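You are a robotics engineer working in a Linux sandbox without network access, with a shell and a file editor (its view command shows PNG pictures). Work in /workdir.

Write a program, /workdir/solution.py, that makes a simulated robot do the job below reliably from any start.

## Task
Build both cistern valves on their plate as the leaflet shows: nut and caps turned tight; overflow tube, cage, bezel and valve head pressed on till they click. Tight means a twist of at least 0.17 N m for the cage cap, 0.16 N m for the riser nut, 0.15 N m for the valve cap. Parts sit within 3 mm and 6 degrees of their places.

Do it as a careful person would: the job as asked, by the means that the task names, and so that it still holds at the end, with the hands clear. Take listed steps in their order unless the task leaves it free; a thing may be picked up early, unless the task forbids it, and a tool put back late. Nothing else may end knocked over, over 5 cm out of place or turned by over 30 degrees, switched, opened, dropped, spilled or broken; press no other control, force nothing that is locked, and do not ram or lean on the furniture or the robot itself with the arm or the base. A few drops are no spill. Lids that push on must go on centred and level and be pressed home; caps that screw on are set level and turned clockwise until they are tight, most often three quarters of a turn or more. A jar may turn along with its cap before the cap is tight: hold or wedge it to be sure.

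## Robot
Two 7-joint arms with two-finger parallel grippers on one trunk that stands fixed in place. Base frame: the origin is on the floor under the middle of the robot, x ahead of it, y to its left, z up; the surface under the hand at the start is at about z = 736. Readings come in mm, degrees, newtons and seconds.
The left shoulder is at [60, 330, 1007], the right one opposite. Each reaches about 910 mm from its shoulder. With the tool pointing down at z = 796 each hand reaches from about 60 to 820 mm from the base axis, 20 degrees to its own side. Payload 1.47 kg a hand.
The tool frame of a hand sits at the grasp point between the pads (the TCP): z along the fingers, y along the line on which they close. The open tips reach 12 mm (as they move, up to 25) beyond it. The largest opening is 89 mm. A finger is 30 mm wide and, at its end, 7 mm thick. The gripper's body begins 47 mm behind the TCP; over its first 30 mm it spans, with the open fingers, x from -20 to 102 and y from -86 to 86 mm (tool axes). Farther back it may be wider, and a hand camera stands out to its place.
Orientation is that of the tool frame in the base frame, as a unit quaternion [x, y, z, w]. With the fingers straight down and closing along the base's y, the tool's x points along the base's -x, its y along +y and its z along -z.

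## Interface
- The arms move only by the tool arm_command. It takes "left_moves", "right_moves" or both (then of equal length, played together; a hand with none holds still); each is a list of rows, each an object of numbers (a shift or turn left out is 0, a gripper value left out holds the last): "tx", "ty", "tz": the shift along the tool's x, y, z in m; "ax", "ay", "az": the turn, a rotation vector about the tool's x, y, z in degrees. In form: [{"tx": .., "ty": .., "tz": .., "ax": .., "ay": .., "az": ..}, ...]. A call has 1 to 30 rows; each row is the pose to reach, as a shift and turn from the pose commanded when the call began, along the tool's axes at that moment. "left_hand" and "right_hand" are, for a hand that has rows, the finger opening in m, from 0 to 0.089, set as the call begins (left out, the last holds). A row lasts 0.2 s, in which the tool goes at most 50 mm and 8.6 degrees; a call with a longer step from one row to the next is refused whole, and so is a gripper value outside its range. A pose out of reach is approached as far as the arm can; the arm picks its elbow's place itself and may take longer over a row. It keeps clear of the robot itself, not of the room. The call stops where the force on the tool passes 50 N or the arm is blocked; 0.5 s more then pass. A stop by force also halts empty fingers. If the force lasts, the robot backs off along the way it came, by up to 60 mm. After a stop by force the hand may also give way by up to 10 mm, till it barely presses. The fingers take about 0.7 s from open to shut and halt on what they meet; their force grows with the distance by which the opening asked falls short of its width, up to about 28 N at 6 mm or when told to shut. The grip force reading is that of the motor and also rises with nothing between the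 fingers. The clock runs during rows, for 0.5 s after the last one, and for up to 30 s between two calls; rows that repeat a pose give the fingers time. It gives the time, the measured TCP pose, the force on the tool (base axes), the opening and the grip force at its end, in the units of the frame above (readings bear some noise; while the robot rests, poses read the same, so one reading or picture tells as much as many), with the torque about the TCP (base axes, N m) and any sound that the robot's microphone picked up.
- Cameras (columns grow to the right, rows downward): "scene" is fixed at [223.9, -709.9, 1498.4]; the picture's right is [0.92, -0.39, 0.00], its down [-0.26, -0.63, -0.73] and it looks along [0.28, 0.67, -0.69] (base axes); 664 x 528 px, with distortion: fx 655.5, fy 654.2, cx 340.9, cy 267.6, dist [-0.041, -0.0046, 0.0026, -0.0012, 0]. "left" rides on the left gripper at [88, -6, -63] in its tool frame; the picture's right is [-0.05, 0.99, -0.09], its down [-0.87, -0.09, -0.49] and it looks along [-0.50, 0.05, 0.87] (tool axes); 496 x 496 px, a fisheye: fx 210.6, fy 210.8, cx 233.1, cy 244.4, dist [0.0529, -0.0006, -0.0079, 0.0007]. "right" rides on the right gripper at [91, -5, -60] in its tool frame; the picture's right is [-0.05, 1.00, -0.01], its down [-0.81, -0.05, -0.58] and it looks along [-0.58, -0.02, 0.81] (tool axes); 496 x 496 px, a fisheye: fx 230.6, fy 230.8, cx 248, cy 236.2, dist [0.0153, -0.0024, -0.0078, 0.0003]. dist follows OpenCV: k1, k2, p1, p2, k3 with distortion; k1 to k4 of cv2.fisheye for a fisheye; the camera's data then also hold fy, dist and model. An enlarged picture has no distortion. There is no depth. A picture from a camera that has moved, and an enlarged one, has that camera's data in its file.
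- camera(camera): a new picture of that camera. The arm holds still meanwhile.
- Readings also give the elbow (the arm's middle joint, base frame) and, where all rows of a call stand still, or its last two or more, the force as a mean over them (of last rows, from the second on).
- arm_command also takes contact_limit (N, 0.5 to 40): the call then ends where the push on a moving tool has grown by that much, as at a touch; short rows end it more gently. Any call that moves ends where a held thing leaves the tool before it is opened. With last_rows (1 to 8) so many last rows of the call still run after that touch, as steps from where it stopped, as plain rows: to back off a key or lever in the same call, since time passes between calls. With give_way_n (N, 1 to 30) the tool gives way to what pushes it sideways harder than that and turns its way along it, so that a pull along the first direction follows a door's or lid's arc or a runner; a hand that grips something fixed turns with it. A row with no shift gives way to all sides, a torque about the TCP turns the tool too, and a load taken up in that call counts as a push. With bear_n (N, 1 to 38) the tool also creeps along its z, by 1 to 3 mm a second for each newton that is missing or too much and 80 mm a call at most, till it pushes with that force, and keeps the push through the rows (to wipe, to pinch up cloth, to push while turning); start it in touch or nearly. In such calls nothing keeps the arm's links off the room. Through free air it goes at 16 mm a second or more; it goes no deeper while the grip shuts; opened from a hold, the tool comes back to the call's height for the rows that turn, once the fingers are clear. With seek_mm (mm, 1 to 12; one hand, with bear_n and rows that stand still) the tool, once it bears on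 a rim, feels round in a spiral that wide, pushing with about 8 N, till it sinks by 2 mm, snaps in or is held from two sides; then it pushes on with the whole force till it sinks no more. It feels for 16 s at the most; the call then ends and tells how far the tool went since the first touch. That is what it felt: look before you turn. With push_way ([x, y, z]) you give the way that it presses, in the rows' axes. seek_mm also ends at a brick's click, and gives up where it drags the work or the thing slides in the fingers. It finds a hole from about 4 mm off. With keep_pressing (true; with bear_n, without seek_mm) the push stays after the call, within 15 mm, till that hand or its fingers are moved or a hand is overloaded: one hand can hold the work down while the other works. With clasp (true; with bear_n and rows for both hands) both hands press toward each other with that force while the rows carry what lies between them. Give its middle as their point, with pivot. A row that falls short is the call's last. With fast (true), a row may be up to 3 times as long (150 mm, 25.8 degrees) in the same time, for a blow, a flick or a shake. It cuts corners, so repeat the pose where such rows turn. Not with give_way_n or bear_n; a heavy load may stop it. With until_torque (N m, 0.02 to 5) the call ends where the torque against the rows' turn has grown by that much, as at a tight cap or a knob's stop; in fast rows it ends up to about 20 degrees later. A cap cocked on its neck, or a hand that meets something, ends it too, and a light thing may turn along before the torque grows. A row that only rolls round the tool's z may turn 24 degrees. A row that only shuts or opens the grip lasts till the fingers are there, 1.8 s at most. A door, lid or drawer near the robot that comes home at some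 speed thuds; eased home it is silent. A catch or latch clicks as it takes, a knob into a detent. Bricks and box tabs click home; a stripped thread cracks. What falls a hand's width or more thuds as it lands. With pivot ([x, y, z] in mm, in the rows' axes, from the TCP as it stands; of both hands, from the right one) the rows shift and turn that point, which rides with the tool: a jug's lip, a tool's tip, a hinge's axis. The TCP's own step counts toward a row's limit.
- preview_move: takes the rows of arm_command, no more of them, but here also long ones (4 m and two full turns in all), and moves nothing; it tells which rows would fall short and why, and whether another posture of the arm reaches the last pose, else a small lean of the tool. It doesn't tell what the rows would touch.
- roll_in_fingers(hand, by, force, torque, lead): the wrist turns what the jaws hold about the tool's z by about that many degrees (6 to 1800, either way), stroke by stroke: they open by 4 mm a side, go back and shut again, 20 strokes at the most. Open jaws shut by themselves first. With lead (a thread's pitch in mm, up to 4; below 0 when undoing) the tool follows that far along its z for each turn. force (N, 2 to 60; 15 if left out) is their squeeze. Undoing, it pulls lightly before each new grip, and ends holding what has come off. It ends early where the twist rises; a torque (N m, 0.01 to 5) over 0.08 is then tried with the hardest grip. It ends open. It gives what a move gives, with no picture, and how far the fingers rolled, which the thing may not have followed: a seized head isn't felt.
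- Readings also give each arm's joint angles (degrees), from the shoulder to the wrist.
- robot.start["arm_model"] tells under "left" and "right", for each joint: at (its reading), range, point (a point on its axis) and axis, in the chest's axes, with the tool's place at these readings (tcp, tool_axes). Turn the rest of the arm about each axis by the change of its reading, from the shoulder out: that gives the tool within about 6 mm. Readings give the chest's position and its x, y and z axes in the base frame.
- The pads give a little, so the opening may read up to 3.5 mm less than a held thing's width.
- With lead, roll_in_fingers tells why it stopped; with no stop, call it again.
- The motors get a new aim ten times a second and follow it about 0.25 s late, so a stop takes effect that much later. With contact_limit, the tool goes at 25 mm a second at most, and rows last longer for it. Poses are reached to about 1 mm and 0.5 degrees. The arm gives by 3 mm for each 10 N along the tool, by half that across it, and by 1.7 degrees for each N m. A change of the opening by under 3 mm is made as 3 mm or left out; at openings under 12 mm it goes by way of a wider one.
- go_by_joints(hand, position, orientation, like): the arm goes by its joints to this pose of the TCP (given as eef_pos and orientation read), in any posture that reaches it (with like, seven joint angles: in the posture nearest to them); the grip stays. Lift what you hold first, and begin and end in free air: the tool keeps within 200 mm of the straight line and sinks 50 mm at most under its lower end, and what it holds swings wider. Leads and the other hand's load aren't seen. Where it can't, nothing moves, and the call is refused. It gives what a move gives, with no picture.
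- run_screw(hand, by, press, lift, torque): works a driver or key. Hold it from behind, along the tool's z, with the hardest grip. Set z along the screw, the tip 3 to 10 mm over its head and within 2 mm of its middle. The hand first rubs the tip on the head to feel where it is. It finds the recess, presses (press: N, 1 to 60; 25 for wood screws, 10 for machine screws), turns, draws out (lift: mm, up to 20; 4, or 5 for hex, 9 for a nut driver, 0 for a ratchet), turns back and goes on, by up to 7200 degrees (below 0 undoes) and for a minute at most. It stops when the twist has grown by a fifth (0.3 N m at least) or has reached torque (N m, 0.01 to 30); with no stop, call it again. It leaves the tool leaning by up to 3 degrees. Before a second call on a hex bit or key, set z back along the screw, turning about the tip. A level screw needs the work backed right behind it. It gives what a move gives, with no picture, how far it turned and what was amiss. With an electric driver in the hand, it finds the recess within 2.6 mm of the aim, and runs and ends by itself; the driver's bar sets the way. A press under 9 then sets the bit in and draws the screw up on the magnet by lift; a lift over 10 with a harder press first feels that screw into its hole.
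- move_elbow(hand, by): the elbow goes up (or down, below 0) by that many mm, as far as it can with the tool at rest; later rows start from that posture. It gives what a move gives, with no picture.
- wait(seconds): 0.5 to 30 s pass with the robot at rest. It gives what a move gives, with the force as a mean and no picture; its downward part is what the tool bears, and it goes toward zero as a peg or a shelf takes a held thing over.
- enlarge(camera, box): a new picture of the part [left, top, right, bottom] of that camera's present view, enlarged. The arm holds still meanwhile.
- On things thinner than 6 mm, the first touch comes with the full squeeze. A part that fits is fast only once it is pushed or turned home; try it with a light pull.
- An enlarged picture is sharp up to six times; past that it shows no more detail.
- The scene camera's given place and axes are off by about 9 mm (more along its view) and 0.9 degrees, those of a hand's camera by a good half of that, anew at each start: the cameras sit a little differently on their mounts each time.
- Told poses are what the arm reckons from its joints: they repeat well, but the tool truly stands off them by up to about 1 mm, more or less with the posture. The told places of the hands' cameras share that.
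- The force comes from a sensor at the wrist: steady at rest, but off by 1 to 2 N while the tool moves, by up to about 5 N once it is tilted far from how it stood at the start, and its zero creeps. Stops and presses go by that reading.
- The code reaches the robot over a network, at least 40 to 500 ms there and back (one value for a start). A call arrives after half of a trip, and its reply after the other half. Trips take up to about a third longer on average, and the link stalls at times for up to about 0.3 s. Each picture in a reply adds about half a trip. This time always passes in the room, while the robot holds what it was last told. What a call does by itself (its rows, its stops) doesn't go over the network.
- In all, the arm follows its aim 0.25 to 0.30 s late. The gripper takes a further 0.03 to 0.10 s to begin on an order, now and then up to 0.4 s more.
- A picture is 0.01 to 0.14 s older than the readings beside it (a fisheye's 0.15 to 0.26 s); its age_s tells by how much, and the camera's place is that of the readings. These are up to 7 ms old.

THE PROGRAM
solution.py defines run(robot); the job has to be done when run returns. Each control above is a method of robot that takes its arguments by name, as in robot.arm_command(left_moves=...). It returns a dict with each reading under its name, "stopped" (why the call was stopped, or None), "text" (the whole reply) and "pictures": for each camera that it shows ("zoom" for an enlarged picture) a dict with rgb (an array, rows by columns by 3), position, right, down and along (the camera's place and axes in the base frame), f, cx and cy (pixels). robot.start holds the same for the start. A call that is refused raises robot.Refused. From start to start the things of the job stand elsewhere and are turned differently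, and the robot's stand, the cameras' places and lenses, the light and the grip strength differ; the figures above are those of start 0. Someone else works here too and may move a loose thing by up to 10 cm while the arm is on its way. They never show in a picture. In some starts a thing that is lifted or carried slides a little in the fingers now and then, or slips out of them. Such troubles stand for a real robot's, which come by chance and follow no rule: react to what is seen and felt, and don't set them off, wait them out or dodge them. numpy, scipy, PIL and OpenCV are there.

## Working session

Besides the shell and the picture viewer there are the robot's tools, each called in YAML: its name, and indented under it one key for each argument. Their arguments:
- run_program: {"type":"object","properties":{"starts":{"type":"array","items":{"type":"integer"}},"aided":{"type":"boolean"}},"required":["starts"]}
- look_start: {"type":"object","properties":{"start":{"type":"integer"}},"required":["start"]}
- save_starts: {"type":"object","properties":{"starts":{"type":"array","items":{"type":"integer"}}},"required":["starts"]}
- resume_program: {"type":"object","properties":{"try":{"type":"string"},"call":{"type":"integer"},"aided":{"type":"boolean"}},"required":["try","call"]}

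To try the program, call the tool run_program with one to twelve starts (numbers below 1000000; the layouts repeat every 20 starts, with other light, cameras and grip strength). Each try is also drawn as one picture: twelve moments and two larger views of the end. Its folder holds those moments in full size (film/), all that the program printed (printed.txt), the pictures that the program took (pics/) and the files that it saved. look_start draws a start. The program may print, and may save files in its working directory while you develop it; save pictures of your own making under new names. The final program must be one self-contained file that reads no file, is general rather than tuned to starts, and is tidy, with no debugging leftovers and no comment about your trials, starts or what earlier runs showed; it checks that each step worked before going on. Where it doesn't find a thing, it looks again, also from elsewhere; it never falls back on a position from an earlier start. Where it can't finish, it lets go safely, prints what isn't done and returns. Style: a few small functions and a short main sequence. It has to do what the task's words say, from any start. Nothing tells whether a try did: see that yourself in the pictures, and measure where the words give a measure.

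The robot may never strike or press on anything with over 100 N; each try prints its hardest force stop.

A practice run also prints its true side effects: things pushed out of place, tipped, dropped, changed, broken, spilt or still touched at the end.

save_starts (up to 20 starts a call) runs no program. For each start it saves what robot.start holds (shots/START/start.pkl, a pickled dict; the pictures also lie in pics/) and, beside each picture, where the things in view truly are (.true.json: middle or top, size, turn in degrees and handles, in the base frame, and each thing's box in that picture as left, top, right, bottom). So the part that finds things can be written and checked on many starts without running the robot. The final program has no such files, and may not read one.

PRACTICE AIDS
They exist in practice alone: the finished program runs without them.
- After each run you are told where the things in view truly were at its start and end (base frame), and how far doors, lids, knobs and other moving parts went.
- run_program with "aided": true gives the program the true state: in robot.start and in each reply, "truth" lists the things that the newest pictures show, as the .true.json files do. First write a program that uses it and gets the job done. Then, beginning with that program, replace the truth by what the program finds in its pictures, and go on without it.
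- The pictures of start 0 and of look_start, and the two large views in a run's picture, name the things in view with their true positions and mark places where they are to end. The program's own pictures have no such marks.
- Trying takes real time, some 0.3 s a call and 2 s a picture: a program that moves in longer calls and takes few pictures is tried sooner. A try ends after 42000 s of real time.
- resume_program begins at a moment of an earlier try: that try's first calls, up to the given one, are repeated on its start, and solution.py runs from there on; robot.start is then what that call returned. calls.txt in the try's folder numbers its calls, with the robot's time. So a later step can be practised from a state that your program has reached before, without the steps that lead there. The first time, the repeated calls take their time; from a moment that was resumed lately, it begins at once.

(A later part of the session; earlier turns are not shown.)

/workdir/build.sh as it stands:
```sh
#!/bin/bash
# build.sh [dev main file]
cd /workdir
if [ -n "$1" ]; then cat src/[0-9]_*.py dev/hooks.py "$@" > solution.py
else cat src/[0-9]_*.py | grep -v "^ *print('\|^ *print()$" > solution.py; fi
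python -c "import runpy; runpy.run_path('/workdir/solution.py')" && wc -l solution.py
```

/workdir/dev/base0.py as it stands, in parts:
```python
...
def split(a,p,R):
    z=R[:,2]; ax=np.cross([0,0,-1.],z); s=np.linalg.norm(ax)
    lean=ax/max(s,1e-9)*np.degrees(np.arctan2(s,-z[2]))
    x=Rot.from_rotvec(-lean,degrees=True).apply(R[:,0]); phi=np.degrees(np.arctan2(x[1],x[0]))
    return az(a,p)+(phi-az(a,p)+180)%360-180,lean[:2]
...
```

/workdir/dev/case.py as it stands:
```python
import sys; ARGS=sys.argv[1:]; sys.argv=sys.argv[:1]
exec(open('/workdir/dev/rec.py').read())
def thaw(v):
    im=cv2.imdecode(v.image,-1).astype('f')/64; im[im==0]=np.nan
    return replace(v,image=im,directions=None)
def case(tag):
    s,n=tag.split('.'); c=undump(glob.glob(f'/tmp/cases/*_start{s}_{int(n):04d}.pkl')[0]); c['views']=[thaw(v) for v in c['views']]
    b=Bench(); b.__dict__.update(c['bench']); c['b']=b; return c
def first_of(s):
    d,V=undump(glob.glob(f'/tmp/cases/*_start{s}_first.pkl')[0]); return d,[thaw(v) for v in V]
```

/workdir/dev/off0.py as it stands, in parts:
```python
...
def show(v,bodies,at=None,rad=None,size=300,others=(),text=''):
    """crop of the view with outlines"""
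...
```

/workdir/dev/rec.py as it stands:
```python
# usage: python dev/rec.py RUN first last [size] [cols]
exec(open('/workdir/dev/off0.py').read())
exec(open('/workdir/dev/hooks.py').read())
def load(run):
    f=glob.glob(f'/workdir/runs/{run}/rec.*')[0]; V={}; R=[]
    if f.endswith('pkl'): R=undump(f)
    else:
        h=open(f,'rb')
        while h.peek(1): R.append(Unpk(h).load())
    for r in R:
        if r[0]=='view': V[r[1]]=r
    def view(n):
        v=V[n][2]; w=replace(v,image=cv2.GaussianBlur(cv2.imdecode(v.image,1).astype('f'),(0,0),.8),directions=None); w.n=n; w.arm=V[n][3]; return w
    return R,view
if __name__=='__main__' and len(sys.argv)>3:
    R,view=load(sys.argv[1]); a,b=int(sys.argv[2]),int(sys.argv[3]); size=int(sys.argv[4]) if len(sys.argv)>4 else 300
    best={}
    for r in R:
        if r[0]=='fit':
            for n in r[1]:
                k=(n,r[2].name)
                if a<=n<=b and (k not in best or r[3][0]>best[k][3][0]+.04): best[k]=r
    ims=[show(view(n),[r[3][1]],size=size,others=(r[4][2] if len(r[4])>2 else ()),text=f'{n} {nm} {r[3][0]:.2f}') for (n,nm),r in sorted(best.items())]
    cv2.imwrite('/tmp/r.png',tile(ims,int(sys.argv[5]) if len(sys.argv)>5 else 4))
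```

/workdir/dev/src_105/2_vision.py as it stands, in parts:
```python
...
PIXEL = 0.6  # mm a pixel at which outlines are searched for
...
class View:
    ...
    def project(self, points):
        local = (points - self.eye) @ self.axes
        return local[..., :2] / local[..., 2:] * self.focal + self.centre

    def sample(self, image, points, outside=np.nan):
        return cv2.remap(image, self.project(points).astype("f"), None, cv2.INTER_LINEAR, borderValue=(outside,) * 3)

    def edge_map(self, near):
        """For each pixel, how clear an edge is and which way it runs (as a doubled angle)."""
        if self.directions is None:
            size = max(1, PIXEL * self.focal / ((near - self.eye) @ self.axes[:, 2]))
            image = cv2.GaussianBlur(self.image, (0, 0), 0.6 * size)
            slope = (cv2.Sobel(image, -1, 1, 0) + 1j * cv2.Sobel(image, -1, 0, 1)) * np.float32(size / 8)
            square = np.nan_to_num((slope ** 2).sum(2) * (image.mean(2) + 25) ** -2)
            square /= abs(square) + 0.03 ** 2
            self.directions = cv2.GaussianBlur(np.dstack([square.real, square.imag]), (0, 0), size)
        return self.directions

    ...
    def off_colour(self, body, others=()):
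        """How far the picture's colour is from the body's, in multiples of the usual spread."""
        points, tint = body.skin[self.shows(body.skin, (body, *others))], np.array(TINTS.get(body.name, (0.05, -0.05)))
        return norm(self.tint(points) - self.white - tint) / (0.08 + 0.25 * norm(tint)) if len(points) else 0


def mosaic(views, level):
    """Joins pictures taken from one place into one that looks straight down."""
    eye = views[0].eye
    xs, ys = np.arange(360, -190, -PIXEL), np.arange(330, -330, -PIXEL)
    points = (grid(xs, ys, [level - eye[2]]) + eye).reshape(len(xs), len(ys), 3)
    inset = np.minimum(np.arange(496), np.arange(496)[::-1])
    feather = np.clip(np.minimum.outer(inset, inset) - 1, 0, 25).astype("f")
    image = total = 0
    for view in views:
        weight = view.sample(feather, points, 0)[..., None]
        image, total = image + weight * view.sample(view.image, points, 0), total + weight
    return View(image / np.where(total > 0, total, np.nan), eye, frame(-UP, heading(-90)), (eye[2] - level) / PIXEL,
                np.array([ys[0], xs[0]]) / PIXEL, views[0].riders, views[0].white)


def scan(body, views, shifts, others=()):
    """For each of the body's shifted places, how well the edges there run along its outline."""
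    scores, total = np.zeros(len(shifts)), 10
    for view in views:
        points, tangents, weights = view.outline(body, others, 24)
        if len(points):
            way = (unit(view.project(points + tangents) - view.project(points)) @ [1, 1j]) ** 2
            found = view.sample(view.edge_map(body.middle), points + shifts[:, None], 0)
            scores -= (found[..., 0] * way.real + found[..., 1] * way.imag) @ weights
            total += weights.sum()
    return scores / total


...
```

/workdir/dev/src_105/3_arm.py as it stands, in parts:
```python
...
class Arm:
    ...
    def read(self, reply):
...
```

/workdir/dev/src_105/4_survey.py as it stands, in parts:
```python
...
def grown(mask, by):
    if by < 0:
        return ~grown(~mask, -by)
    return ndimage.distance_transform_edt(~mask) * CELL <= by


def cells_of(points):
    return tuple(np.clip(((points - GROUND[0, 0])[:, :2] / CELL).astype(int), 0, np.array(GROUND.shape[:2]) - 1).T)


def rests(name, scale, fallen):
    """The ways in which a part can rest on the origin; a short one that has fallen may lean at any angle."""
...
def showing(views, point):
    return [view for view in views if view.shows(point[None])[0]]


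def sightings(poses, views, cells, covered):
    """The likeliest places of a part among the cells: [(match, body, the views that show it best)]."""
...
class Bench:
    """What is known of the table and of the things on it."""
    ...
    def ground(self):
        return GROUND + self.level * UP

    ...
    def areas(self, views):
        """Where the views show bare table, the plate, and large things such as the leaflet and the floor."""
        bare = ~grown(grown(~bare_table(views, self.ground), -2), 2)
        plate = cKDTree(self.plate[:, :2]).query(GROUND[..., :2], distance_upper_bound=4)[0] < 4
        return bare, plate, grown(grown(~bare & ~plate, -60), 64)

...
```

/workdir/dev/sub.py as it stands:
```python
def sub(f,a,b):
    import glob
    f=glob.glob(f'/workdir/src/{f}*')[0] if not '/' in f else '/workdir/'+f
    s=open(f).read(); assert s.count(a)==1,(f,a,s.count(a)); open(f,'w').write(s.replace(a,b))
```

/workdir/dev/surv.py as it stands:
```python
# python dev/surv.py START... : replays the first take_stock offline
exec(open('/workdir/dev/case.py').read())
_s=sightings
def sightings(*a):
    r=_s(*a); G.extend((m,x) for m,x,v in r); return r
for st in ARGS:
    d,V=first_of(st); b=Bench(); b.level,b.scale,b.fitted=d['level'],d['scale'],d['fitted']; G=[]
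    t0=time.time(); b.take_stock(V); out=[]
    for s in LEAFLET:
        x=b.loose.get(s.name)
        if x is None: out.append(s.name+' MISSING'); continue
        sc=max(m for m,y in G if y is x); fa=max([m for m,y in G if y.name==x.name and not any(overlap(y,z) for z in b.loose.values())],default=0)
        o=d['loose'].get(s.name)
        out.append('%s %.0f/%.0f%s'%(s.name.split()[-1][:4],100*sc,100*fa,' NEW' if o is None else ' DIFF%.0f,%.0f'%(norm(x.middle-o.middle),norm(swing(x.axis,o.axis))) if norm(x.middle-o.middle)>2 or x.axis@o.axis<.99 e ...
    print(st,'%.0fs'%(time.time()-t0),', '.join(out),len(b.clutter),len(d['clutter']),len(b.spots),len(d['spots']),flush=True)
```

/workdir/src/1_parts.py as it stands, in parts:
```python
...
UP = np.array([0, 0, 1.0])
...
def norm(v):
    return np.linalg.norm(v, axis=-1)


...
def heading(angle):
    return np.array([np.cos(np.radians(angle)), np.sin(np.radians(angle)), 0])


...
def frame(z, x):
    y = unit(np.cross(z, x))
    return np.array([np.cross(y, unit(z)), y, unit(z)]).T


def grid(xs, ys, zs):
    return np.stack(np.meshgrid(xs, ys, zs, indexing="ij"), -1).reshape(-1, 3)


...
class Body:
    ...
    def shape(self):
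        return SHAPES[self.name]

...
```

View /tmp/m.png

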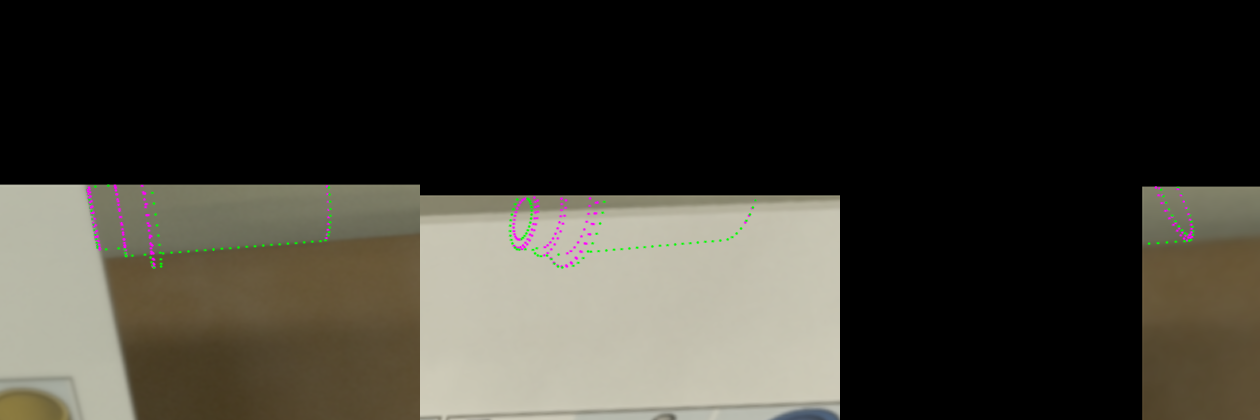

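```bash
cd /workdir && cat > /tmp/v.py <<'E'
exec(open('/workdir/dev/case.py').read())
d,V=first_of('159'); b=Bench(); b.level,b.scale,b.fitted=d['level'],d['scale'],d['fitted']
ground, (bare, plate, large) = b.ground, b.areas(V)
covered = grown(grown(~bare & ~plate & ~large, 18), -16)
cells, wide = ground[grown(covered, -4)], grown(covered | plate, 3)
G=sorted(sightings(rests('overflow tube', b.scale, False), V, cells, lambda points: wide[cells_of(points)]),key=first,reverse=True)
for m,x,n in G[:10]: print('%.2f'%m,bs(x),x.middle,n[0].off_colour(x))
T=np.array([477,229,761.]); x=min(G,key=lambda g:norm(g[1].middle-T)-10*g[0])[1]; print(bs(x))
near=sorted(V,key=lambda v:norm(v.eye-T))[:3]
im=np.dstack([large*255,covered*255,~bare*150]).astype('u1')[::-1,::-1]
cv2.imwrite('/tmp/m.png',np.vstack([np.hstack([show(v,[x],at=T,rad=90,size=400) for v in near]),cv2.resize(im,(1200,600))]))
E
python /tmp/v.py
```

```text
0.44 overflow tube [1006.96  -30.58  763.18] ax[ 0.17 -0.98 -0.12] s0.961 [1015.67  -79.38  757.17] 0.8824380261820449
0.43 overflow tube [1007.35  -30.59  762.7 ] ax[ 0.18 -0.98 -0.13] s0.961 [1016.28  -79.31  756.42] 0.873771553632762
0.42 overflow tube [467.7  277.5  759.58] ax[ 0.22 -0.97 -0.04] s0.961 [478.85 228.87 757.52] 0.3459083041318201
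0.35 overflow tube [332.99 569.   758.22] ax[-0.91 -0.4  -0.04] s0.961 [287.36 548.84 756.  ] 0.26624663280502886
0.26 overflow tube [470.8  279.77 754.43] ax[ 0.17 -0.98  0.05] s0.961 [479.39 230.64 756.76] 0.5059641744134229
0.23 overflow tube [326.53 545.98 740.42] ax[-0. -0.] s0.961 [326.53 545.98 790.36] 0.18032564393217726
0.23 overflow tube [491.57 156.34 756.32] ax[-0.17  0.98 -0.  ] s0.961 [482.87 205.51 756.29] 0.6197429869832353
0.22 overflow tube [334.34 564.85 758.31] ax[-0.93 -0.36 -0.04] s0.961 [287.74 547.   756.5 ] 0.32788221861023725
0.21 overflow tube [224.52 635.66 740.42] ax[-0. -0.] s0.961 [224.52 635.66 790.36] 0.5452963440990192
0.20 overflow tube [557.42 112.   740.28] ax[0. 0.] s0.961 [557.42 112.   790.21] 0.41484567430378316
overflow tube [467.7  277.5  759.58] ax[ 0.22 -0.97 -0.04] s0.961
```

View /tmp/m.png

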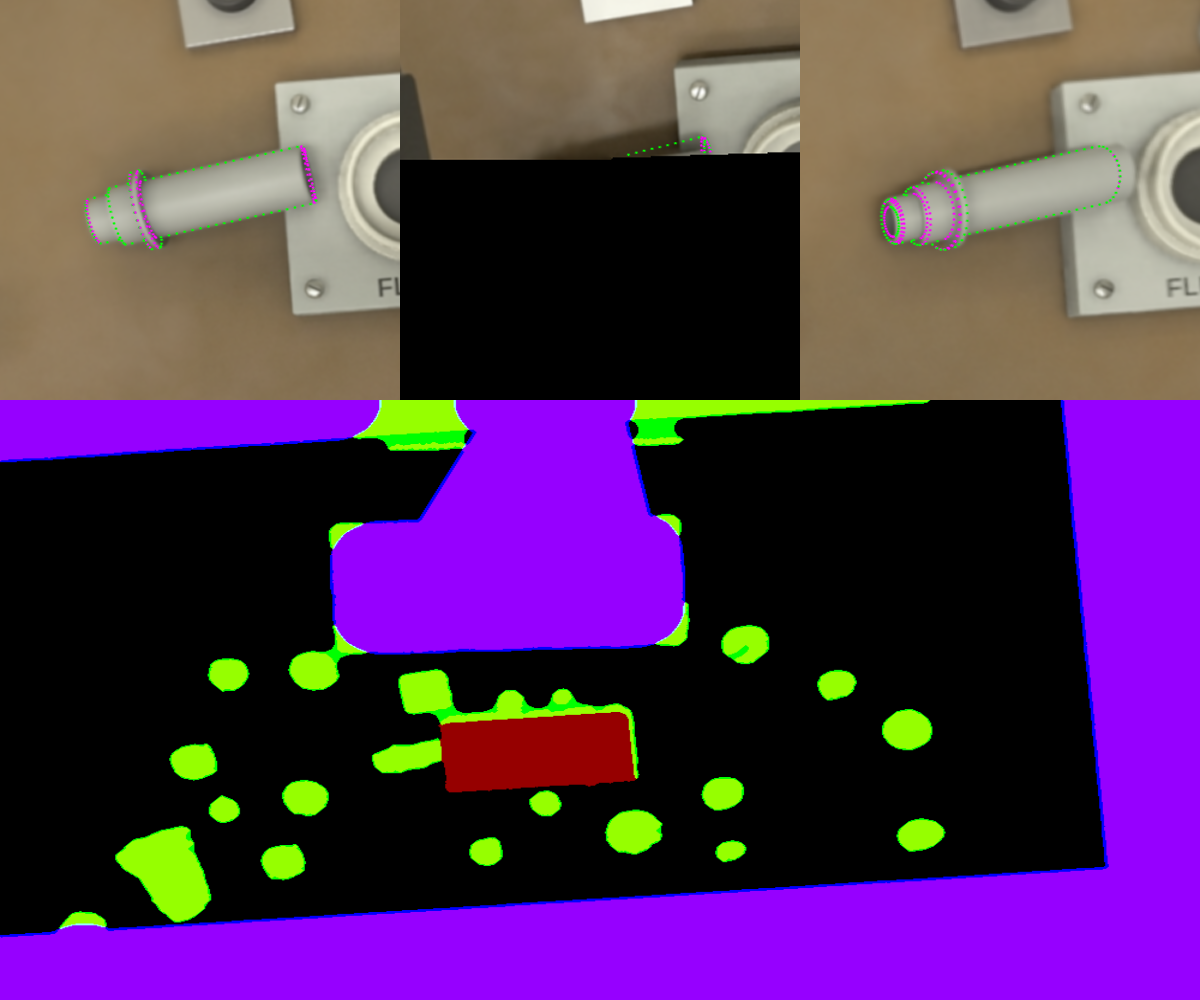

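```bash
cd /workdir && python - <<'E'
exec(open('/workdir/dev/sub.py').read())
sub('4_','''            near = showing(near, body.middle) or showing(near, body.foot) * body.upright
''','''            near = showing(near, body.middle) or (showing(near, body.foot) if body.upright else [])
''')
E
./build.sh; python /tmp/mem.py
```

```text
1820 solution.py
import 115 129 65 1s
load 135 135 85 1s
mosaics 317 363 264 6s
stock 401 401 346 51s
19 ['overflow tube [467.53 277.5  761.81] ax[ 0.23 -0.97 -0.11] s0.961']
find 470 470 415 67sTraceback (most recent call last):
  File "/tmp/mem.py", line 13, in <module>
    if len(W) in(2,8): b.find('overflow tube',W,.3); rss('find'); print(bs(b.loose.pop('overflow tube')))
                                                                           ~~~~~~~~~~~^^^^^^^^^^^^^^^^^
KeyError: 'overflow tube'
```

```bash
cd /workdir && ls /tmp/cases/*first* && (python dev/surv.py 150 159 124 > /tmp/old1.txt & python dev/surv.py 131 135 138 > /tmp/old2.txt; wait) ; python - <<'E'
exec(open('/workdir/dev/sub.py').read())
sub('2_','''        return cv2.remap(image, self.project(points).astype("f"), None, cv2.INTER_LINEAR, borderValue=(outside,) * 3)
''','''        """The image's values where the points show; it is stored in half precision, so only that part is unpacked."""
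        pixels = np.clip(self.project(points).astype("f"), -2, 2000)
        x, y, width, height = cv2.boundingRect(pixels.reshape(-1, 2))
        x, y = np.clip([x, y], 0, np.array(image.shape[1::-1]) - 1)
        part = image[y:y + height + 2, x:x + width + 2].astype("f")
        return cv2.remap(part, pixels - np.float32([x, y]), None, cv2.INTER_LINEAR, borderValue=(outside,) * 3)
''')
sub('2_','''            image = cv2.GaussianBlur(self.image, (0, 0), 0.6 * size)
            slope = (cv2.Sobel(image, -1, 1, 0) + 1j * cv2.Sobel(image, -1, 0, 1)) * np.float32(size / 8)
            square = np.nan_to_num((slope ** 2).sum(2) * (image.mean(2) + 25) ** -2)
            square /= abs(square) + 0.03 ** 2
            self.directions = cv2.GaussianBlur(np.dstack([square.real, square.imag]), (0, 0), size)
''','''            colours = cv2.split(cv2.GaussianBlur(self.image.astype("f"), (0, 0), 0.6 * size))
            square = sum((cv2.Sobel(colour, -1, 1, 0) + 1j * cv2.Sobel(colour, -1, 0, 1)) ** 2 for colour in colours)
            square = np.nan_to_num(square * (np.float32(size / 8) / (sum(colours) / 3 + 25)) ** 2)
            square /= abs(square) + 0.03 ** 2
            self.directions = np.half(cv2.GaussianBlur(np.dstack([square.real, square.imag]), (0, 0), size))
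''')
s=open('src/2_vision.py').read()
a=s.index('    eye = views[0].eye\n'); b=s.index('\n\ndef scan')
s=s[:a]+'''    eye, size = views[0].eye, (int(660 / PIXEL), int(550 / PIXEL))
    whole = replace(views[0], axes=frame(-UP, heading(-90)), focal=(eye[2] - level) / PIXEL,
                    centre=np.array([330, 360]) / PIXEL)
    corners = eye + grid([-100, 100], [-100, 100], [level - eye[2]])
    inset = np.minimum(np.arange(496), np.arange(496)[::-1])
    feather = np.clip(np.minimum.outer(inset, inset) - 1, 0, 25).astype("f")
    image = total = 0
    for view in views:
        warp = cv2.getPerspectiveTransform(view.project(corners).astype("f"), whole.project(corners).astype("f"))
        image += cv2.warpPerspective(view.image * feather[..., None], warp, size)
        total += cv2.warpPerspective(feather, warp, size)
    return replace(whole, image=np.half(image / np.where(total > 0, total, np.nan)[..., None]))
'''+s[b:]
open('src/2_vision.py','w').write(s)
E
./build.sh; sed -i "s/b.find('overflow tube',W,.3); rss('find'); print(bs(b.loose.pop('overflow tube')))/b.find('overflow tube',W,.3 if len(W)<8 else .1); rss('find'); x=b.loose.pop('overflow tube',None); print(x and bs(x))/" /tmp/mem.py; python /tmp/mem.py; grep -n "\.sample(\|\.image" src/*.py | cut -c1-170
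```

```text
/tmp/cases/088_start124_first.pkl
/tmp/cases/088_start126_first.pkl
/tmp/cases/088_start130_first.pkl
/tmp/cases/088_start131_first.pkl
/tmp/cases/088_start132_first.pkl
/tmp/cases/088_start133_first.pkl
/tmp/cases/088_start134_first.pkl
/tmp/cases/088_start135_first.pkl
/tmp/cases/088_start136_first.pkl
/tmp/cases/088_start137_first.pkl
/tmp/cases/091_start139_first.pkl
/tmp/cases/104_start150_first.pkl
/tmp/cases/107_start159_first.pkl
1826 solution.py
import 115 129 65 1s
load 135 135 85 1s
mosaics 241 241 187 2s
stock 297 305 240 58s
19 ['overflow tube [467.52 277.5  761.82] ax[ 0.23 -0.97 -0.11] s0.961']
find 314 333 258 76s
None
find 378 396 322 128s
None
end 307 378 250 128s
src/2_vision.py:36:            colours = cv2.split(cv2.GaussianBlur(self.image.astype("f"), (0, 0), 0.6 * size))
src/2_vision.py:44:        shown = (self.sample(self.image, points[None])[0, :, 0] >= 0) & ((points - self.eye) @ self.axes[:, 2] > 0)
src/2_vision.py:61:        values = sum(self.sample(self.image, line + k * tangents[:, None]) for k in (-0.6, 0, 0.6)) / 3
src/2_vision.py:70:        red, green, blue = np.log(np.median(np.nan_to_num(self.sample(self.image, points[None])[0]), 0) + 8)
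src/2_vision.py:90:        image += cv2.warpPerspective(view.image * feather[..., None], warp, size)
src/2_vision.py:102:            found = view.sample(view.edge_map(body.middle), points + shifts[:, None], 0)
src/4_survey.py:15:        edges = norm(view.sample(view.edge_map(ground[0, 0]), ground)) + 0 * view.sample(view.image, ground)[..., 0]
src/4_survey.py:178:        now = np.log(view.sample(view.image, self.ground) + 20)
src/4_survey.py:179:        then = np.log(old.sample(old.image, self.ground + (old.eye - view.eye) * FLAT) + 20)Traceback (most recent call last):
  File "/workdir/dev/surv.py", line 7, in <module>
    d,V=first_of(st); b=Bench(); b.level,b.scale,b.fitted=d['level'],d['scale'],d['fitted']; G=[]
        ~~~~~~~~^^^^
  File "<string>", line 10, in first_of
IndexError: list index out of range
```

```bash
cd /workdir; ls; ls dev | head -80; wc -l src/*.py solution.py; cat build.sh; cat /tmp/old1.txt | head -80
```

```text
build.sh
dev
mont.py
pics
runs
shots
solution.py
src
start0
truth.py
base0.py
cal0.py
cal1.pkl
case.py
cases.py
core0.py
det0.py
det1.py
drops.py
ends.py
final_083.py
final_086.py
final_097.py
final_105.py
fitprof.py
gr.py
hooks.py
insp.py
leaf.py
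log.sh
m_a.py
m_b.py
m_c.py
m_d.py
m_r.py
m_ready.py
m_rub.py
m_w.py
m_x.py
m_y.py
model.pkl
mont.py
nut.py
off0.py
oldcal.pkl
oldcal.py
plan.py
prof.py
prof0.py
rec.py
refind.py
reg.py
relook.py
remeasure.py
s.sh
spots.py
src_086
src_091
src_097
src_105
st.sh
stale.py
stat.py
state.py
stitch0.py
sub.py
sum.py
surv.py
tr.py
tw.py
two.py
view.py
w.sh
wash.py
   325 src/1_parts.py
   158 src/2_vision.py
   343 src/3_arm.py
   216 src/4_survey.py
   145 src/5_work.py
   306 src/6_hands.py
   239 src/7_fit.py
   107 src/8_main.py
  1826 solution.py
  3665 total
#!/bin/bash
# build.sh [dev main file]
cd /workdir
if [ -n "$1" ]; then cat src/[0-9]_*.py dev/hooks.py "$@" > solution.py
else cat src/[0-9]_*.py | grep -v "^ *print('\|^ *print()$" > solution.py; fi
python -c "import runpy; runpy.run_path('/workdir/solution.py')" && wc -l solution.py
150 50s wash 56/0, seal 62/0, filt 33/3, tube 60/0, pipe 55/0 DIFF886,90, floa 75/0, nut 53/0, spac 53/0, stop 52/0, floa 66/0, floa 60/-8, cage 49/0, head 63/0, cap 53/0, diap 67/0, beze 51/7, cap 61/-14, butt 65/0, butt 66/0 3147 3628 1038 1153
159 45s wash 69/28, seal 51/5, filt 42/6, tube 42/21 DIFF619,5, pipe 53/11, floa 77/5, nut 67/14, spac 64/-17, stop 39/5, floa 71/-2, floa 67/-2, cage 59/-16, head 58/14, cap 48/18, diap 74/5, beze 42/14, cap 64/-3, butt 55/9, butt 52/26 3017 3469 1018 1126
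124 50s wash 49/22, seal 73/2, filt 32/8, tube 52/0, pipe 69/10, floa 70/-2, nut 62/14, spac 72/-13, stop 59/-2, floa 76/-3, floa 68/-2, cage 53/0, head 60/12, cap 56/17, diap 58/-5, beze 59/13, cap 56/-5, butt 58/8, butt 72/21 3030 5015 1092 1296
```

```bash
cd /workdir; cat /tmp/old2.txt; cat dev/surv.py; cat src/2_vision.py src/4_survey.py
```

```text
131 64s wash 47/17, seal 57/-6, filt 32/2, tube 42/11, pipe 60/18, floa 73/-6, nut 48/13, spac 67/-16, stop 50/-5, floa 56/1, floa 68/-6, cage 47/0, head 66/12, cap 48/13, diap 36/-13, beze 37/11, cap 48/-13, butt 50/4, butt 53/26 2575 2572 927 1047
135 51s wash 61/18, seal 63/1, filt 27/11, tube 65/0, pipe 65/7, floa 79/-3, nut 64/14, spac 69/-12, stop 62/-2, floa 74/-11, floa 80/-7, cage 51/-5, head 63/12, cap 46/11, diap 63/-8, beze 53/11, cap 52/-9, butt 60/6, butt 69/24 2583 2583 949 1063
# python dev/surv.py START... : replays the first take_stock offline
exec(open('/workdir/dev/case.py').read())
_s=sightings
def sightings(*a):
    r=_s(*a); G.extend((m,x) for m,x,v in r); return r
for st in ARGS:
    d,V=first_of(st); b=Bench(); b.level,b.scale,b.fitted=d['level'],d['scale'],d['fitted']; G=[]
    t0=time.time(); b.take_stock(V); out=[]
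    for s in LEAFLET:
        x=b.loose.get(s.name)
        if x is None: out.append(s.name+' MISSING'); continue
        sc=max(m for m,y in G if y is x); fa=max([m for m,y in G if y.name==x.name and not any(overlap(y,z) for z in b.loose.values())],default=0)
        o=d['loose'].get(s.name)
        out.append('%s %.0f/%.0f%s'%(s.name.split()[-1][:4],100*sc,100*fa,' NEW' if o is None else ' DIFF%.0f,%.0f'%(norm(x.middle-o.middle),norm(swing(x.axis,o.axis))) if norm(x.middle-o.middle)>2 or x.axis@o.axis<.99 else ''))
    print(st,'%.0fs'%(time.time()-t0),', '.join(out),len(b.clutter),len(d['clutter']),len(b.spots),len(d['spots']),flush=True)


# ---------------------------------------------------------------- seeing

PIXEL = 0.6  # mm a pixel at which outlines are searched for


@dataclass(eq=False)
class View:
    """A pinhole picture, with the camera's place and what rides in front of it: the hand and its load."""
    image: np.ndarray
    eye: np.ndarray
    axes: np.ndarray
    focal: float
    centre: np.ndarray
    riders: list
    white: np.ndarray
    directions: np.ndarray = None

    def project(self, points):
        local = (points - self.eye) @ self.axes
        return local[..., :2] / local[..., 2:] * self.focal + self.centre

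    def sample(self, image, points, outside=np.nan):
        """The image's values where the points show; it is stored in half precision, so only that part is unpacked."""
        pixels = np.clip(self.project(points).astype("f"), -2, 2000)
        x, y, width, height = cv2.boundingRect(pixels.reshape(-1, 2))
        x, y = np.clip([x, y], 0, np.array(image.shape[1::-1]) - 1)
        part = image[y:y + height + 2, x:x + width + 2].astype("f")
        return cv2.remap(part, pixels - np.float32([x, y]), None, cv2.INTER_LINEAR, borderValue=(outside,) * 3)

    def edge_map(self, near):
        """For each pixel, how clear an edge is and which way it runs (as a doubled angle)."""
        if self.directions is None:
            size = max(1, PIXEL * self.focal / ((near - self.eye) @ self.axes[:, 2]))
            colours = cv2.split(cv2.GaussianBlur(self.image.astype("f"), (0, 0), 0.6 * size))
            square = sum((cv2.Sobel(colour, -1, 1, 0) + 1j * cv2.Sobel(colour, -1, 0, 1)) ** 2 for colour in colours)
            square = np.nan_to_num(square * (np.float32(size / 8) / (sum(colours) / 3 + 25)) ** 2)
            square /= abs(square) + 0.03 ** 2
            self.directions = np.half(cv2.GaussianBlur(np.dstack([square.real, square.imag]), (0, 0), size))
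        return self.directions

    def shows(self, points, others=()):
        shown = (self.sample(self.image, points[None])[0, :, 0] >= 0) & ((points - self.eye) @ self.axes[:, 2] > 0)
        for thing in (*self.riders, *others):
            shown[shown] = ~thing.hides(points[shown], self.eye)
        return shown

    def outline(self, body, others=(), count=48):
        """The body's edge points that this view can show, their tangents and weights."""
        points, tangents, contour = body.outline(self.eye, count)
        shown = self.shows(points, others)
        return points[shown], tangents[shown], np.where(contour[shown], 1, 0.25)

    def edges(self, points, tangents, span):
        """The way across the outline at each point, how far off the nearest edge is, and how clear."""
        across = unit(np.cross(points - self.eye, tangents))
        step = max(span / 8, 0.6 * np.median((points - self.eye) @ self.axes[:, 2]) / self.focal)
        offsets = np.arange(-9, 10) * step
        line = points[:, None] + offsets[:, None] * across[:, None]
        values = sum(self.sample(self.image, line + k * tangents[:, None]) for k in (-0.6, 0, 0.6)) / 3
        change = np.nan_to_num(norm(values[:, 2:] - values[:, :-2]) / (values.mean((1, 2))[:, None] + 25))
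        a, b, c = change[:, :-2], change[:, 1:-1], change[:, 2:]
        peaks = b * (b >= np.maximum(a, c))
        best = np.arange(len(points)), (peaks * np.exp(-(offsets[2:-2] / span) ** 2)).argmax(1)
        fine = np.clip(0.5 * (c - a) / (2 * b - a - c + 1e-9), -1, 1)
        return across, offsets[2:-2][best[1]] + step * fine[best], np.minimum(peaks[best] / 0.08, 1) ** 2

    def tint(self, points):
        red, green, blue = np.log(np.median(np.nan_to_num(self.sample(self.image, points[None])[0]), 0) + 8)
        return np.array([red - green, blue - green])

    def off_colour(self, body, others=()):
        """How far the picture's colour is from the body's, in multiples of the usual spread."""
        points, tint = body.skin[self.shows(body.skin, (body, *others))], np.array(TINTS.get(body.name, (0.05, -0.05)))
        return norm(self.tint(points) - self.white - tint) / (0.08 + 0.25 * norm(tint)) if len(points) else 0


def mosaic(views, level):
    """Joins pictures taken from one place into one that looks straight down."""
    eye, size = views[0].eye, (int(660 / PIXEL), int(550 / PIXEL))
    whole = replace(views[0], axes=frame(-UP, heading(-90)), focal=(eye[2] - level) / PIXEL,
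                    centre=np.array([330, 360]) / PIXEL)
    corners = eye + grid([-100, 100], [-100, 100], [level - eye[2]])
    inset = np.minimum(np.arange(496), np.arange(496)[::-1])
    feather = np.clip(np.minimum.outer(inset, inset) - 1, 0, 25).astype("f")
    image = total = 0
    for view in views:
        warp = cv2.getPerspectiveTransform(view.project(corners).astype("f"), whole.project(corners).astype("f"))
        image += cv2.warpPerspective(view.image * feather[..., None], warp, size)
        total += cv2.warpPerspective(feather, warp, size)
    return replace(whole, image=np.half(image / np.where(total > 0, total, np.nan)[..., None]))


def scan(body, views, shifts, others=()):
    """For each of the body's shifted places, how well the edges there run along its outline."""
    scores, total = np.zeros(len(shifts)), 10
    for view in views:
        points, tangents, weights = view.outline(body, others, 24)
        if len(points):
            way = (unit(view.project(points + tangents) - view.project(points)) @ [1, 1j]) ** 2
            found = view.sample(view.edge_map(body.middle), points + shifts[:, None], 0)
            scores -= (found[..., 0] * way.real + found[..., 1] * way.imag) @ weights
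            total += weights.sum()
    return scores / total


def search(body, views, shifts):
    """The best of the shifted places: (score, body)."""
    scores = scan(body, views, shifts)
    return scores.max(), body.moved(shifts[scores.argmax()])


def fit(body, views, shift, tilt=0, others=()):
    """Draws the outline onto the edges; gives the share of it that then lies on edges, and the body.

    Shift (to the picture's right, ahead, up) and tilt say how far off the first guess may be.
    """
    ways = np.kron(np.eye(2), frame(UP, views[0].axes[:, 0]))
    trust = ways / (np.array([*shift, tilt, tilt, tilt]) + 1e-3) ** 2 @ ways.T
    change, match = np.zeros(6), 0
    for span in (2, 1.4, 1, 0.7, 0.5, 0.5):
        matrix, vector, match, total = trust.copy(), -trust @ change, 0, 10
        for view in views:
            points, tangents, weights = view.outline(body, others)
            if len(points):
                across, offsets, clear = view.edges(points, tangents, span)
                slopes = np.c_[across, np.radians(np.cross(points - body.middle, across))]
                match, total = match + weights @ (clear * np.exp(-(offsets / 0.5) ** 2)), total + weights.sum()
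                weights = 4 * weights * clear / (1 + (3 * offsets / span) ** 2) ** 2
                matrix += slopes.T * weights @ slopes
                vector += slopes.T @ (weights * offsets)
        step = np.linalg.solve(matrix, vector)
        change, match = change + step, match / total
        axis = turn(step[3:6]) @ body.axis
        body = replace(body, foot=body.middle + step[:3] - axis * body.height / 2, axis=axis)
    return match, body


def locate(body, views, shifts, shift, tilt, others=()):
    """Fits the body where it is expected and at the likeliest of the shifted places: (match, body)."""
    scores, fits = scan(body, views, shifts, others), []
    for _ in range(5):
        best = shifts[scores.argmax()]
        scores[norm(shifts - best) < 1.3] = -1
        fits.append(fit(body.moved(best), views, shift, tilt, others))
    near, far = fit(body, views, shift, tilt, others), max(fits, key=first)
    return far if far[0] > near[0] + 0.05 else near


def around(reach, rise=0, step=1.0):
    """Shifts to all sides, and up and down."""
    ways = [step * np.arange(-(limit // step), limit // step + 1) for limit in (reach, reach, rise)]
    return grid(*ways)


def first(pair):
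    return pair[0]


# ---------------------------------------------------------------- what lies where

CELL = 1.5
GROUND = np.dstack(np.mgrid[100:1040:CELL, -750:750:CELL, 0:1])
PLATE = grid(np.linspace(-117.3, 126.7, 50), np.linspace(-57.2, 57.2, 24), [0])  # from between its two posts
PLATE_HEIGHT = 11.2


def bare_table(views, ground):
    """Which of the ground points show as smooth table in some view."""
    bare = np.zeros(ground.shape[:2], bool)
    for view in views:
        edges = norm(view.sample(view.edge_map(ground[0, 0]), ground)) + 0 * view.sample(view.image, ground)[..., 0]
        labels = ndimage.label(ndimage.binary_erosion(edges < 0.15 + 3 * np.nanmedian(edges)))[0]
        bare |= ndimage.binary_dilation(labels == np.bincount(labels.ravel())[1:].argmax() + 1, iterations=2)
    return bare


def grown(mask, by):
    if by < 0:
        return ~grown(~mask, -by)
    return ndimage.distance_transform_edt(~mask) * CELL <= by


def cells_of(points):
    return tuple(np.clip(((points - GROUND[0, 0])[:, :2] / CELL).astype(int), 0, np.array(GROUND.shape[:2]) - 1).T)


def rests(name, scale, fallen):
    """The ways in which a part can rest on the origin; a short one that has fallen may lean at any angle."""
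    upright = Body(name, np.zeros(3), UP, scale)
    if upright.long:
        return [upright] + [upright.reversed] * fallen + list(lying(name, scale, range(0, 360, 4)))
    tilts = range(0, 91 if upright.shape.symmetric else 181, 15) if fallen else [0]
    leaning = [upright.spun(tilt * heading(angle)) for tilt in tilts
               for angle in np.linspace(0, 360, int(28 * np.sin(np.radians(tilt))) + 2)[1:]]
    return [body.lowered_to(0) for body in leaning]


def showing(views, point):
    return [view for view in views if view.shows(point[None])[0]]


def sightings(poses, views, cells, covered):
    """The likeliest places of a part among the cells: [(match, body, the views that show it best)]."""
    found = []
    for pose in poses:
        places = cells
        for share in (0.1, 0.9) if pose.long and not pose.standing else (0.5,):
            places = places[covered(places + pose.foot + share * pose.height * pose.axis)]
        patches = (places // [70, 70, 5]) @ [100, 1, 10000]
        for patch in np.unique(patches):
            shifts = places[patches == patch]
            body = pose.moved(shifts.mean(0))
            near = sorted(views, key=lambda view: norm(view.eye - body.foot))[:4]
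            near = showing(near, body.middle) or (showing(near, body.foot) if body.upright else [])
            found += [(*search(body, near[:2], shifts - shifts.mean(0)), near)] if near else []
    best = []
    for _, body, near in sorted(found, key=first, reverse=True):
        if len(best) < 10 or len(best) < 24 and sum(norm(body.middle - other.middle) < 25 for other, _ in best) < 2:
            best.append((body, near[:3]))
    fits = [(*max((fit(pose, near, *leeway(body)) for pose in slopes(body)), key=first), near) for body, near in best]
    return [(match - 0.03 * near[0].off_colour(body) ** 2, body, near) for match, body, near in fits]


def slopes(body):
    """The body, and if it is long and lies, also at the other slopes that a rib or the plate's edge under it would give."""
    angles = (0, -4, 4, -8, 8) if body.long and not body.standing else (0,)
    return [body.spun(angle * unit(np.cross(UP, body.axis))) for angle in angles]


def leeway(body):
    """How far the place and the tilt of a part on the table may be off its first guess."""
    return ((3, 3, 0.7), 0) if body.plumb else ((3, 3, 3), 5)


class Bench:
    """What is known of the table and of the things on it."""

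    def __init__(self):
        self.level, self.scale = 740.0, 1.0
        self.fitted, self.loose = {}, {}
        self.clicks = 0  # how many the fitted parts have given
        self.hands = []  # that hold a valve meanwhile
        self.fallen = set()  # the parts that were dropped or knocked, and may now lie any way
        self.misses = []  # sightings that a closer look did not bear out
        self.failed = []  # grips that did not work
        self.first_views, self.first_places = [], {}
        self.clutter = self.spots = np.zeros((0, 3))

    @property
    def plate(self):
        seat, inlet = self.fitted["seat"].foot, self.fitted["inlet"].foot
        return (seat + inlet) / 2 + self.scale * PLATE @ frame(UP, seat - inlet).T

    def obstacles(self, *but):
        bodies = [body for name, body in {**self.fitted, **self.loose}.items() if name not in but]
        return np.vstack([self.clutter] + [thing.skin for thing in bodies + self.hands])

    def beside(self, body):
        """The obstacles other than the body and the valve that it is on."""
        return self.obstacles(body.name, *[other.name for other in self.stack(body)])

    def home(self, step):
        """The part of this step where it belongs."""
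        post = self.fitted[step.post]
        level = min(body.foot[2] for body in (post, *self.stack(post))) + step.level * self.scale
        return Body(step.name, post.top * FLAT + level * UP, UP, self.scale)

    def stack(self, body):
        """The other fitted things on the same axis."""
        return [other for other in self.fitted.values()
                if other.name != body.name and norm((other.foot - body.foot) * FLAT) < 30]

    def recentre(self, post):
        """Notes where a fitted thing was just seen, and the rest of its valve with it."""
        level = self.fitted[post.name].foot[2]
        for body in self.stack(post):
            self.fitted[body.name] = replace(body, foot=post.foot + (body.foot[2] - level) * UP, axis=UP)
        self.fitted[post.name] = post

    def note(self, body, score, views):
        """Lists a sighted part, unless one that is listed at its place is still to be seen there."""
        rivals = [other for other in self.loose.values() if overlap(body, other)]
        if all(fit(other, views, *leeway(other))[0] < min(0.3, score - 0.15) for other in rivals):
            for other in rivals:
                del self.loose[other.name]
            self.loose[body.name] = body

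    @property
    def ground(self):
        return GROUND + self.level * UP

    def cast(self, points, view):
        """The cells of the table in front of which the view shows the points."""
        return cells_of(view.eye + (points - view.eye) * (self.level - view.eye[2]) / (points - view.eye)[:, 2:])

    def shadow(self, points, view):
        mask = np.zeros(GROUND.shape[:2], bool)
        mask[self.cast(points, view)] = True
        return grown(mask, 4)

    def areas(self, views):
        """Where the views show bare table, the plate, and large things such as the leaflet and the floor."""
        bare = ~grown(grown(~bare_table(views, self.ground), -2), 2)
        plate = cKDTree(self.plate[:, :2]).query(GROUND[..., :2], distance_upper_bound=4)[0] < 4
        large = grown(grown(np.pad(~bare & ~plate, 50, constant_values=True), -60), 64)
        return bare, plate, large[50:-50, 50:-50]

    def take_stock(self, views):
        """Finds the parts in the first overviews, and what else there is to keep clear of."""
        ground, (bare, plate, large) = self.ground, self.areas(views)
        covered = grown(grown(~bare & ~plate & ~large, 18), -16)
        cells, wide = ground[grown(covered, -4)], grown(covered | plate, 3)
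        guesses = [guess for step in LEAFLET for guess in
                   sightings(rests(step.name, self.scale, False), views, cells, lambda points: wide[cells_of(points)])]
        for score, body, near in sorted(guesses, key=first, reverse=True):
            if score > 0.12 and body.name not in self.loose:
                self.note(body, score, near)
        self.first_views, self.first_places = views, dict(self.loose)
        known = plate.copy()
        for body in self.loose.values():
            known[cells_of(body.skin)] = known[self.cast(body.skin, nearest_view(views, body.middle))] = True
        odd = ground[::3, ::3][(~bare & ~large & ~grown(known, 13))[::3, ::3]] + 13 * UP
        depth = np.cumsum(ndimage.maximum_filter1d(large, 30, 1) & (ground[..., 0] > self.plate[:, 0].max()), 0) * CELL
        leaflet = (ground + 2.4 * depth[..., None] * UP)[::3, ::8][((depth > 0) & (depth < 120))[::3, ::8]]
        self.clutter = np.vstack([self.plate, odd, leaflet[abs(leaflet[:, 1] - self.plate[:, 1].mean()) < 450]])
        self.spots = ground[::16, ::16][grown(~large & ~plate, -45)[::16, ::16]]

    def misses_at(self, body):
        return sum(miss.name == body.name and overlap(miss, body) for miss in self.misses)

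    def changes(self, view, name):
        """Where an overview may show the part: where something new is, or where it was at first, if that is known."""
        old, kernel = nearest_view(self.first_views, view.eye), np.ones((5, 5))
        now = np.log(view.sample(view.image, self.ground) + 20)
        then = np.log(old.sample(old.image, self.ground + (old.eye - view.eye) * FLAT) + 20)
        now, then = now - np.nanmedian(now - then, (0, 1)), np.nan_to_num(then)
        changed = norm(now - np.clip(now, cv2.erode(then, kernel), cv2.dilate(then, kernel))) > 0.15
        _, plate, large = self.areas([old])
        changed &= ~grown(large, -12)
        known = name in self.first_places and self.misses_at(self.first_places[name]) < 2
        changed |= self.shadow(self.first_places[name].skin, view) if known else ~plate & ~large
        valves = self.shadow(np.vstack([body.skin for body in self.fitted.values()]), view)
        return grown(grown(changed & ~valves & ~bare_table([view], self.ground), -1.5), 3)

    def find(self, name, views, least):
        """Lists the part, if it shows clearly enough among the changes in the overviews."""
        changes = [self.changes(view, name) for view in views]
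        filled = [grown(grown(mask, 20), -21) for mask in changes]
        cells = self.ground[grown(np.any(filled, 0), 40)]
        cells = np.vstack([cells, cells[cKDTree(self.plate).query(cells)[0] < 13] + PLATE_HEIGHT * self.scale * UP])

        def covered(points, masks=filled):
            return np.any([mask[self.cast(points, view)] for mask, view in zip(masks, views)], 0)

        guesses = []
        for match, body, near in sightings(rests(name, self.scale, name in self.fallen), views, cells, covered):
            doubt = self.misses_at(body) + 0.5 * (not body.plumb)
            share = max(mask[self.cast(body.skin, view)].mean() for mask, view in zip(changes, views))
            guesses.append((match * share - 0.1 * doubt, body, near))
        for score, body, near in sorted(guesses, key=first, reverse=True):
            if score > least and name not in self.loose:
                self.note(body, score, near)


def nearest_view(views, point):
    return min(views, key=lambda view: norm(view.eye - point))


def overlap(a, b):
    """Whether two parts would have to be in each other."""
    cores = [np.linspace(body.foot, body.top, 9)[2:-2] * FLAT for body in (a, b)]
    return norm(cores[0][:, None] - cores[1]).min() < 0.6 * (a.radius + b.radius)
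```

```bash
cd /workdir; (python dev/surv.py 150 159 124 > /tmp/new1.txt 2>&1 &  python dev/surv.py 131 135 > /tmp/new2.txt 2>&1; wait); cat /tmp/new1.txt /tmp/new2.txt; free -m; nproc
```

```text
150 53s wash 56/0, seal 62/0, filt 33/3, tube 60/0, pipe 55/0 DIFF886,90, floa 75/0, nut 53/0, spac 53/0, stop 52/0, floa 66/0, floa 60/-8, cage 49/0, head 63/0, cap 53/0, diap 67/0, beze 51/7, cap 61/-14, butt 65/0, butt 66/0 3147 3628 1038 1153
159 50s wash 69/28, seal 51/5, filt 42/6, tube 42/21 DIFF619,5, pipe 53/11, floa 77/5, nut 67/14, spac 64/-17, stop 39/5, floa 71/-2, floa 67/-2, cage 59/-16, head 58/14, cap 48/18, diap 74/5, beze 42/14, cap 64/-3, butt 55/9, butt 52/26 3017 3469 1018 1126
124 56s wash 49/22, seal 73/2, filt 32/8, tube 52/0, pipe 69/10, floa 70/-2, nut 62/14, spac 72/-13, stop 59/-2, floa 76/-3, floa 68/-2, cage 53/0, head 60/12, cap 56/17, diap 58/-5, beze 59/13, cap 56/-5, butt 58/8, butt 72/21 3030 5015 1092 1296
131 67s wash 47/17, seal 57/-6, filt 32/2, tube 42/11, pipe 60/18, floa 73/-6, nut 48/13, spac 67/-16, stop 50/-5, floa 56/1, floa 68/-6, cage 47/0, head 66/12, cap 48/13, diap 36/-13, beze 37/11, cap 48/-13, butt 50/4, butt 53/26 2575 2572 927 1047
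135 57s wash 61/18, seal 63/1, filt 27/11, tube 65/0, pipe 65/7, floa 79/-3, nut 64/14, spac 69/-12, stop 62/-2, floa 74/-11, floa 80/-7, cage 51/-5, head 63/12, cap 46/11, diap 63/-8, beze 53/11, cap 52/-9, butt 60/6, butt 69/24 2583 2583 949 1063
               total        used        free      shared  buff/cache   available
Mem:            3983         363        3406          13         462        3620
Swap:              0           0           0
2
```

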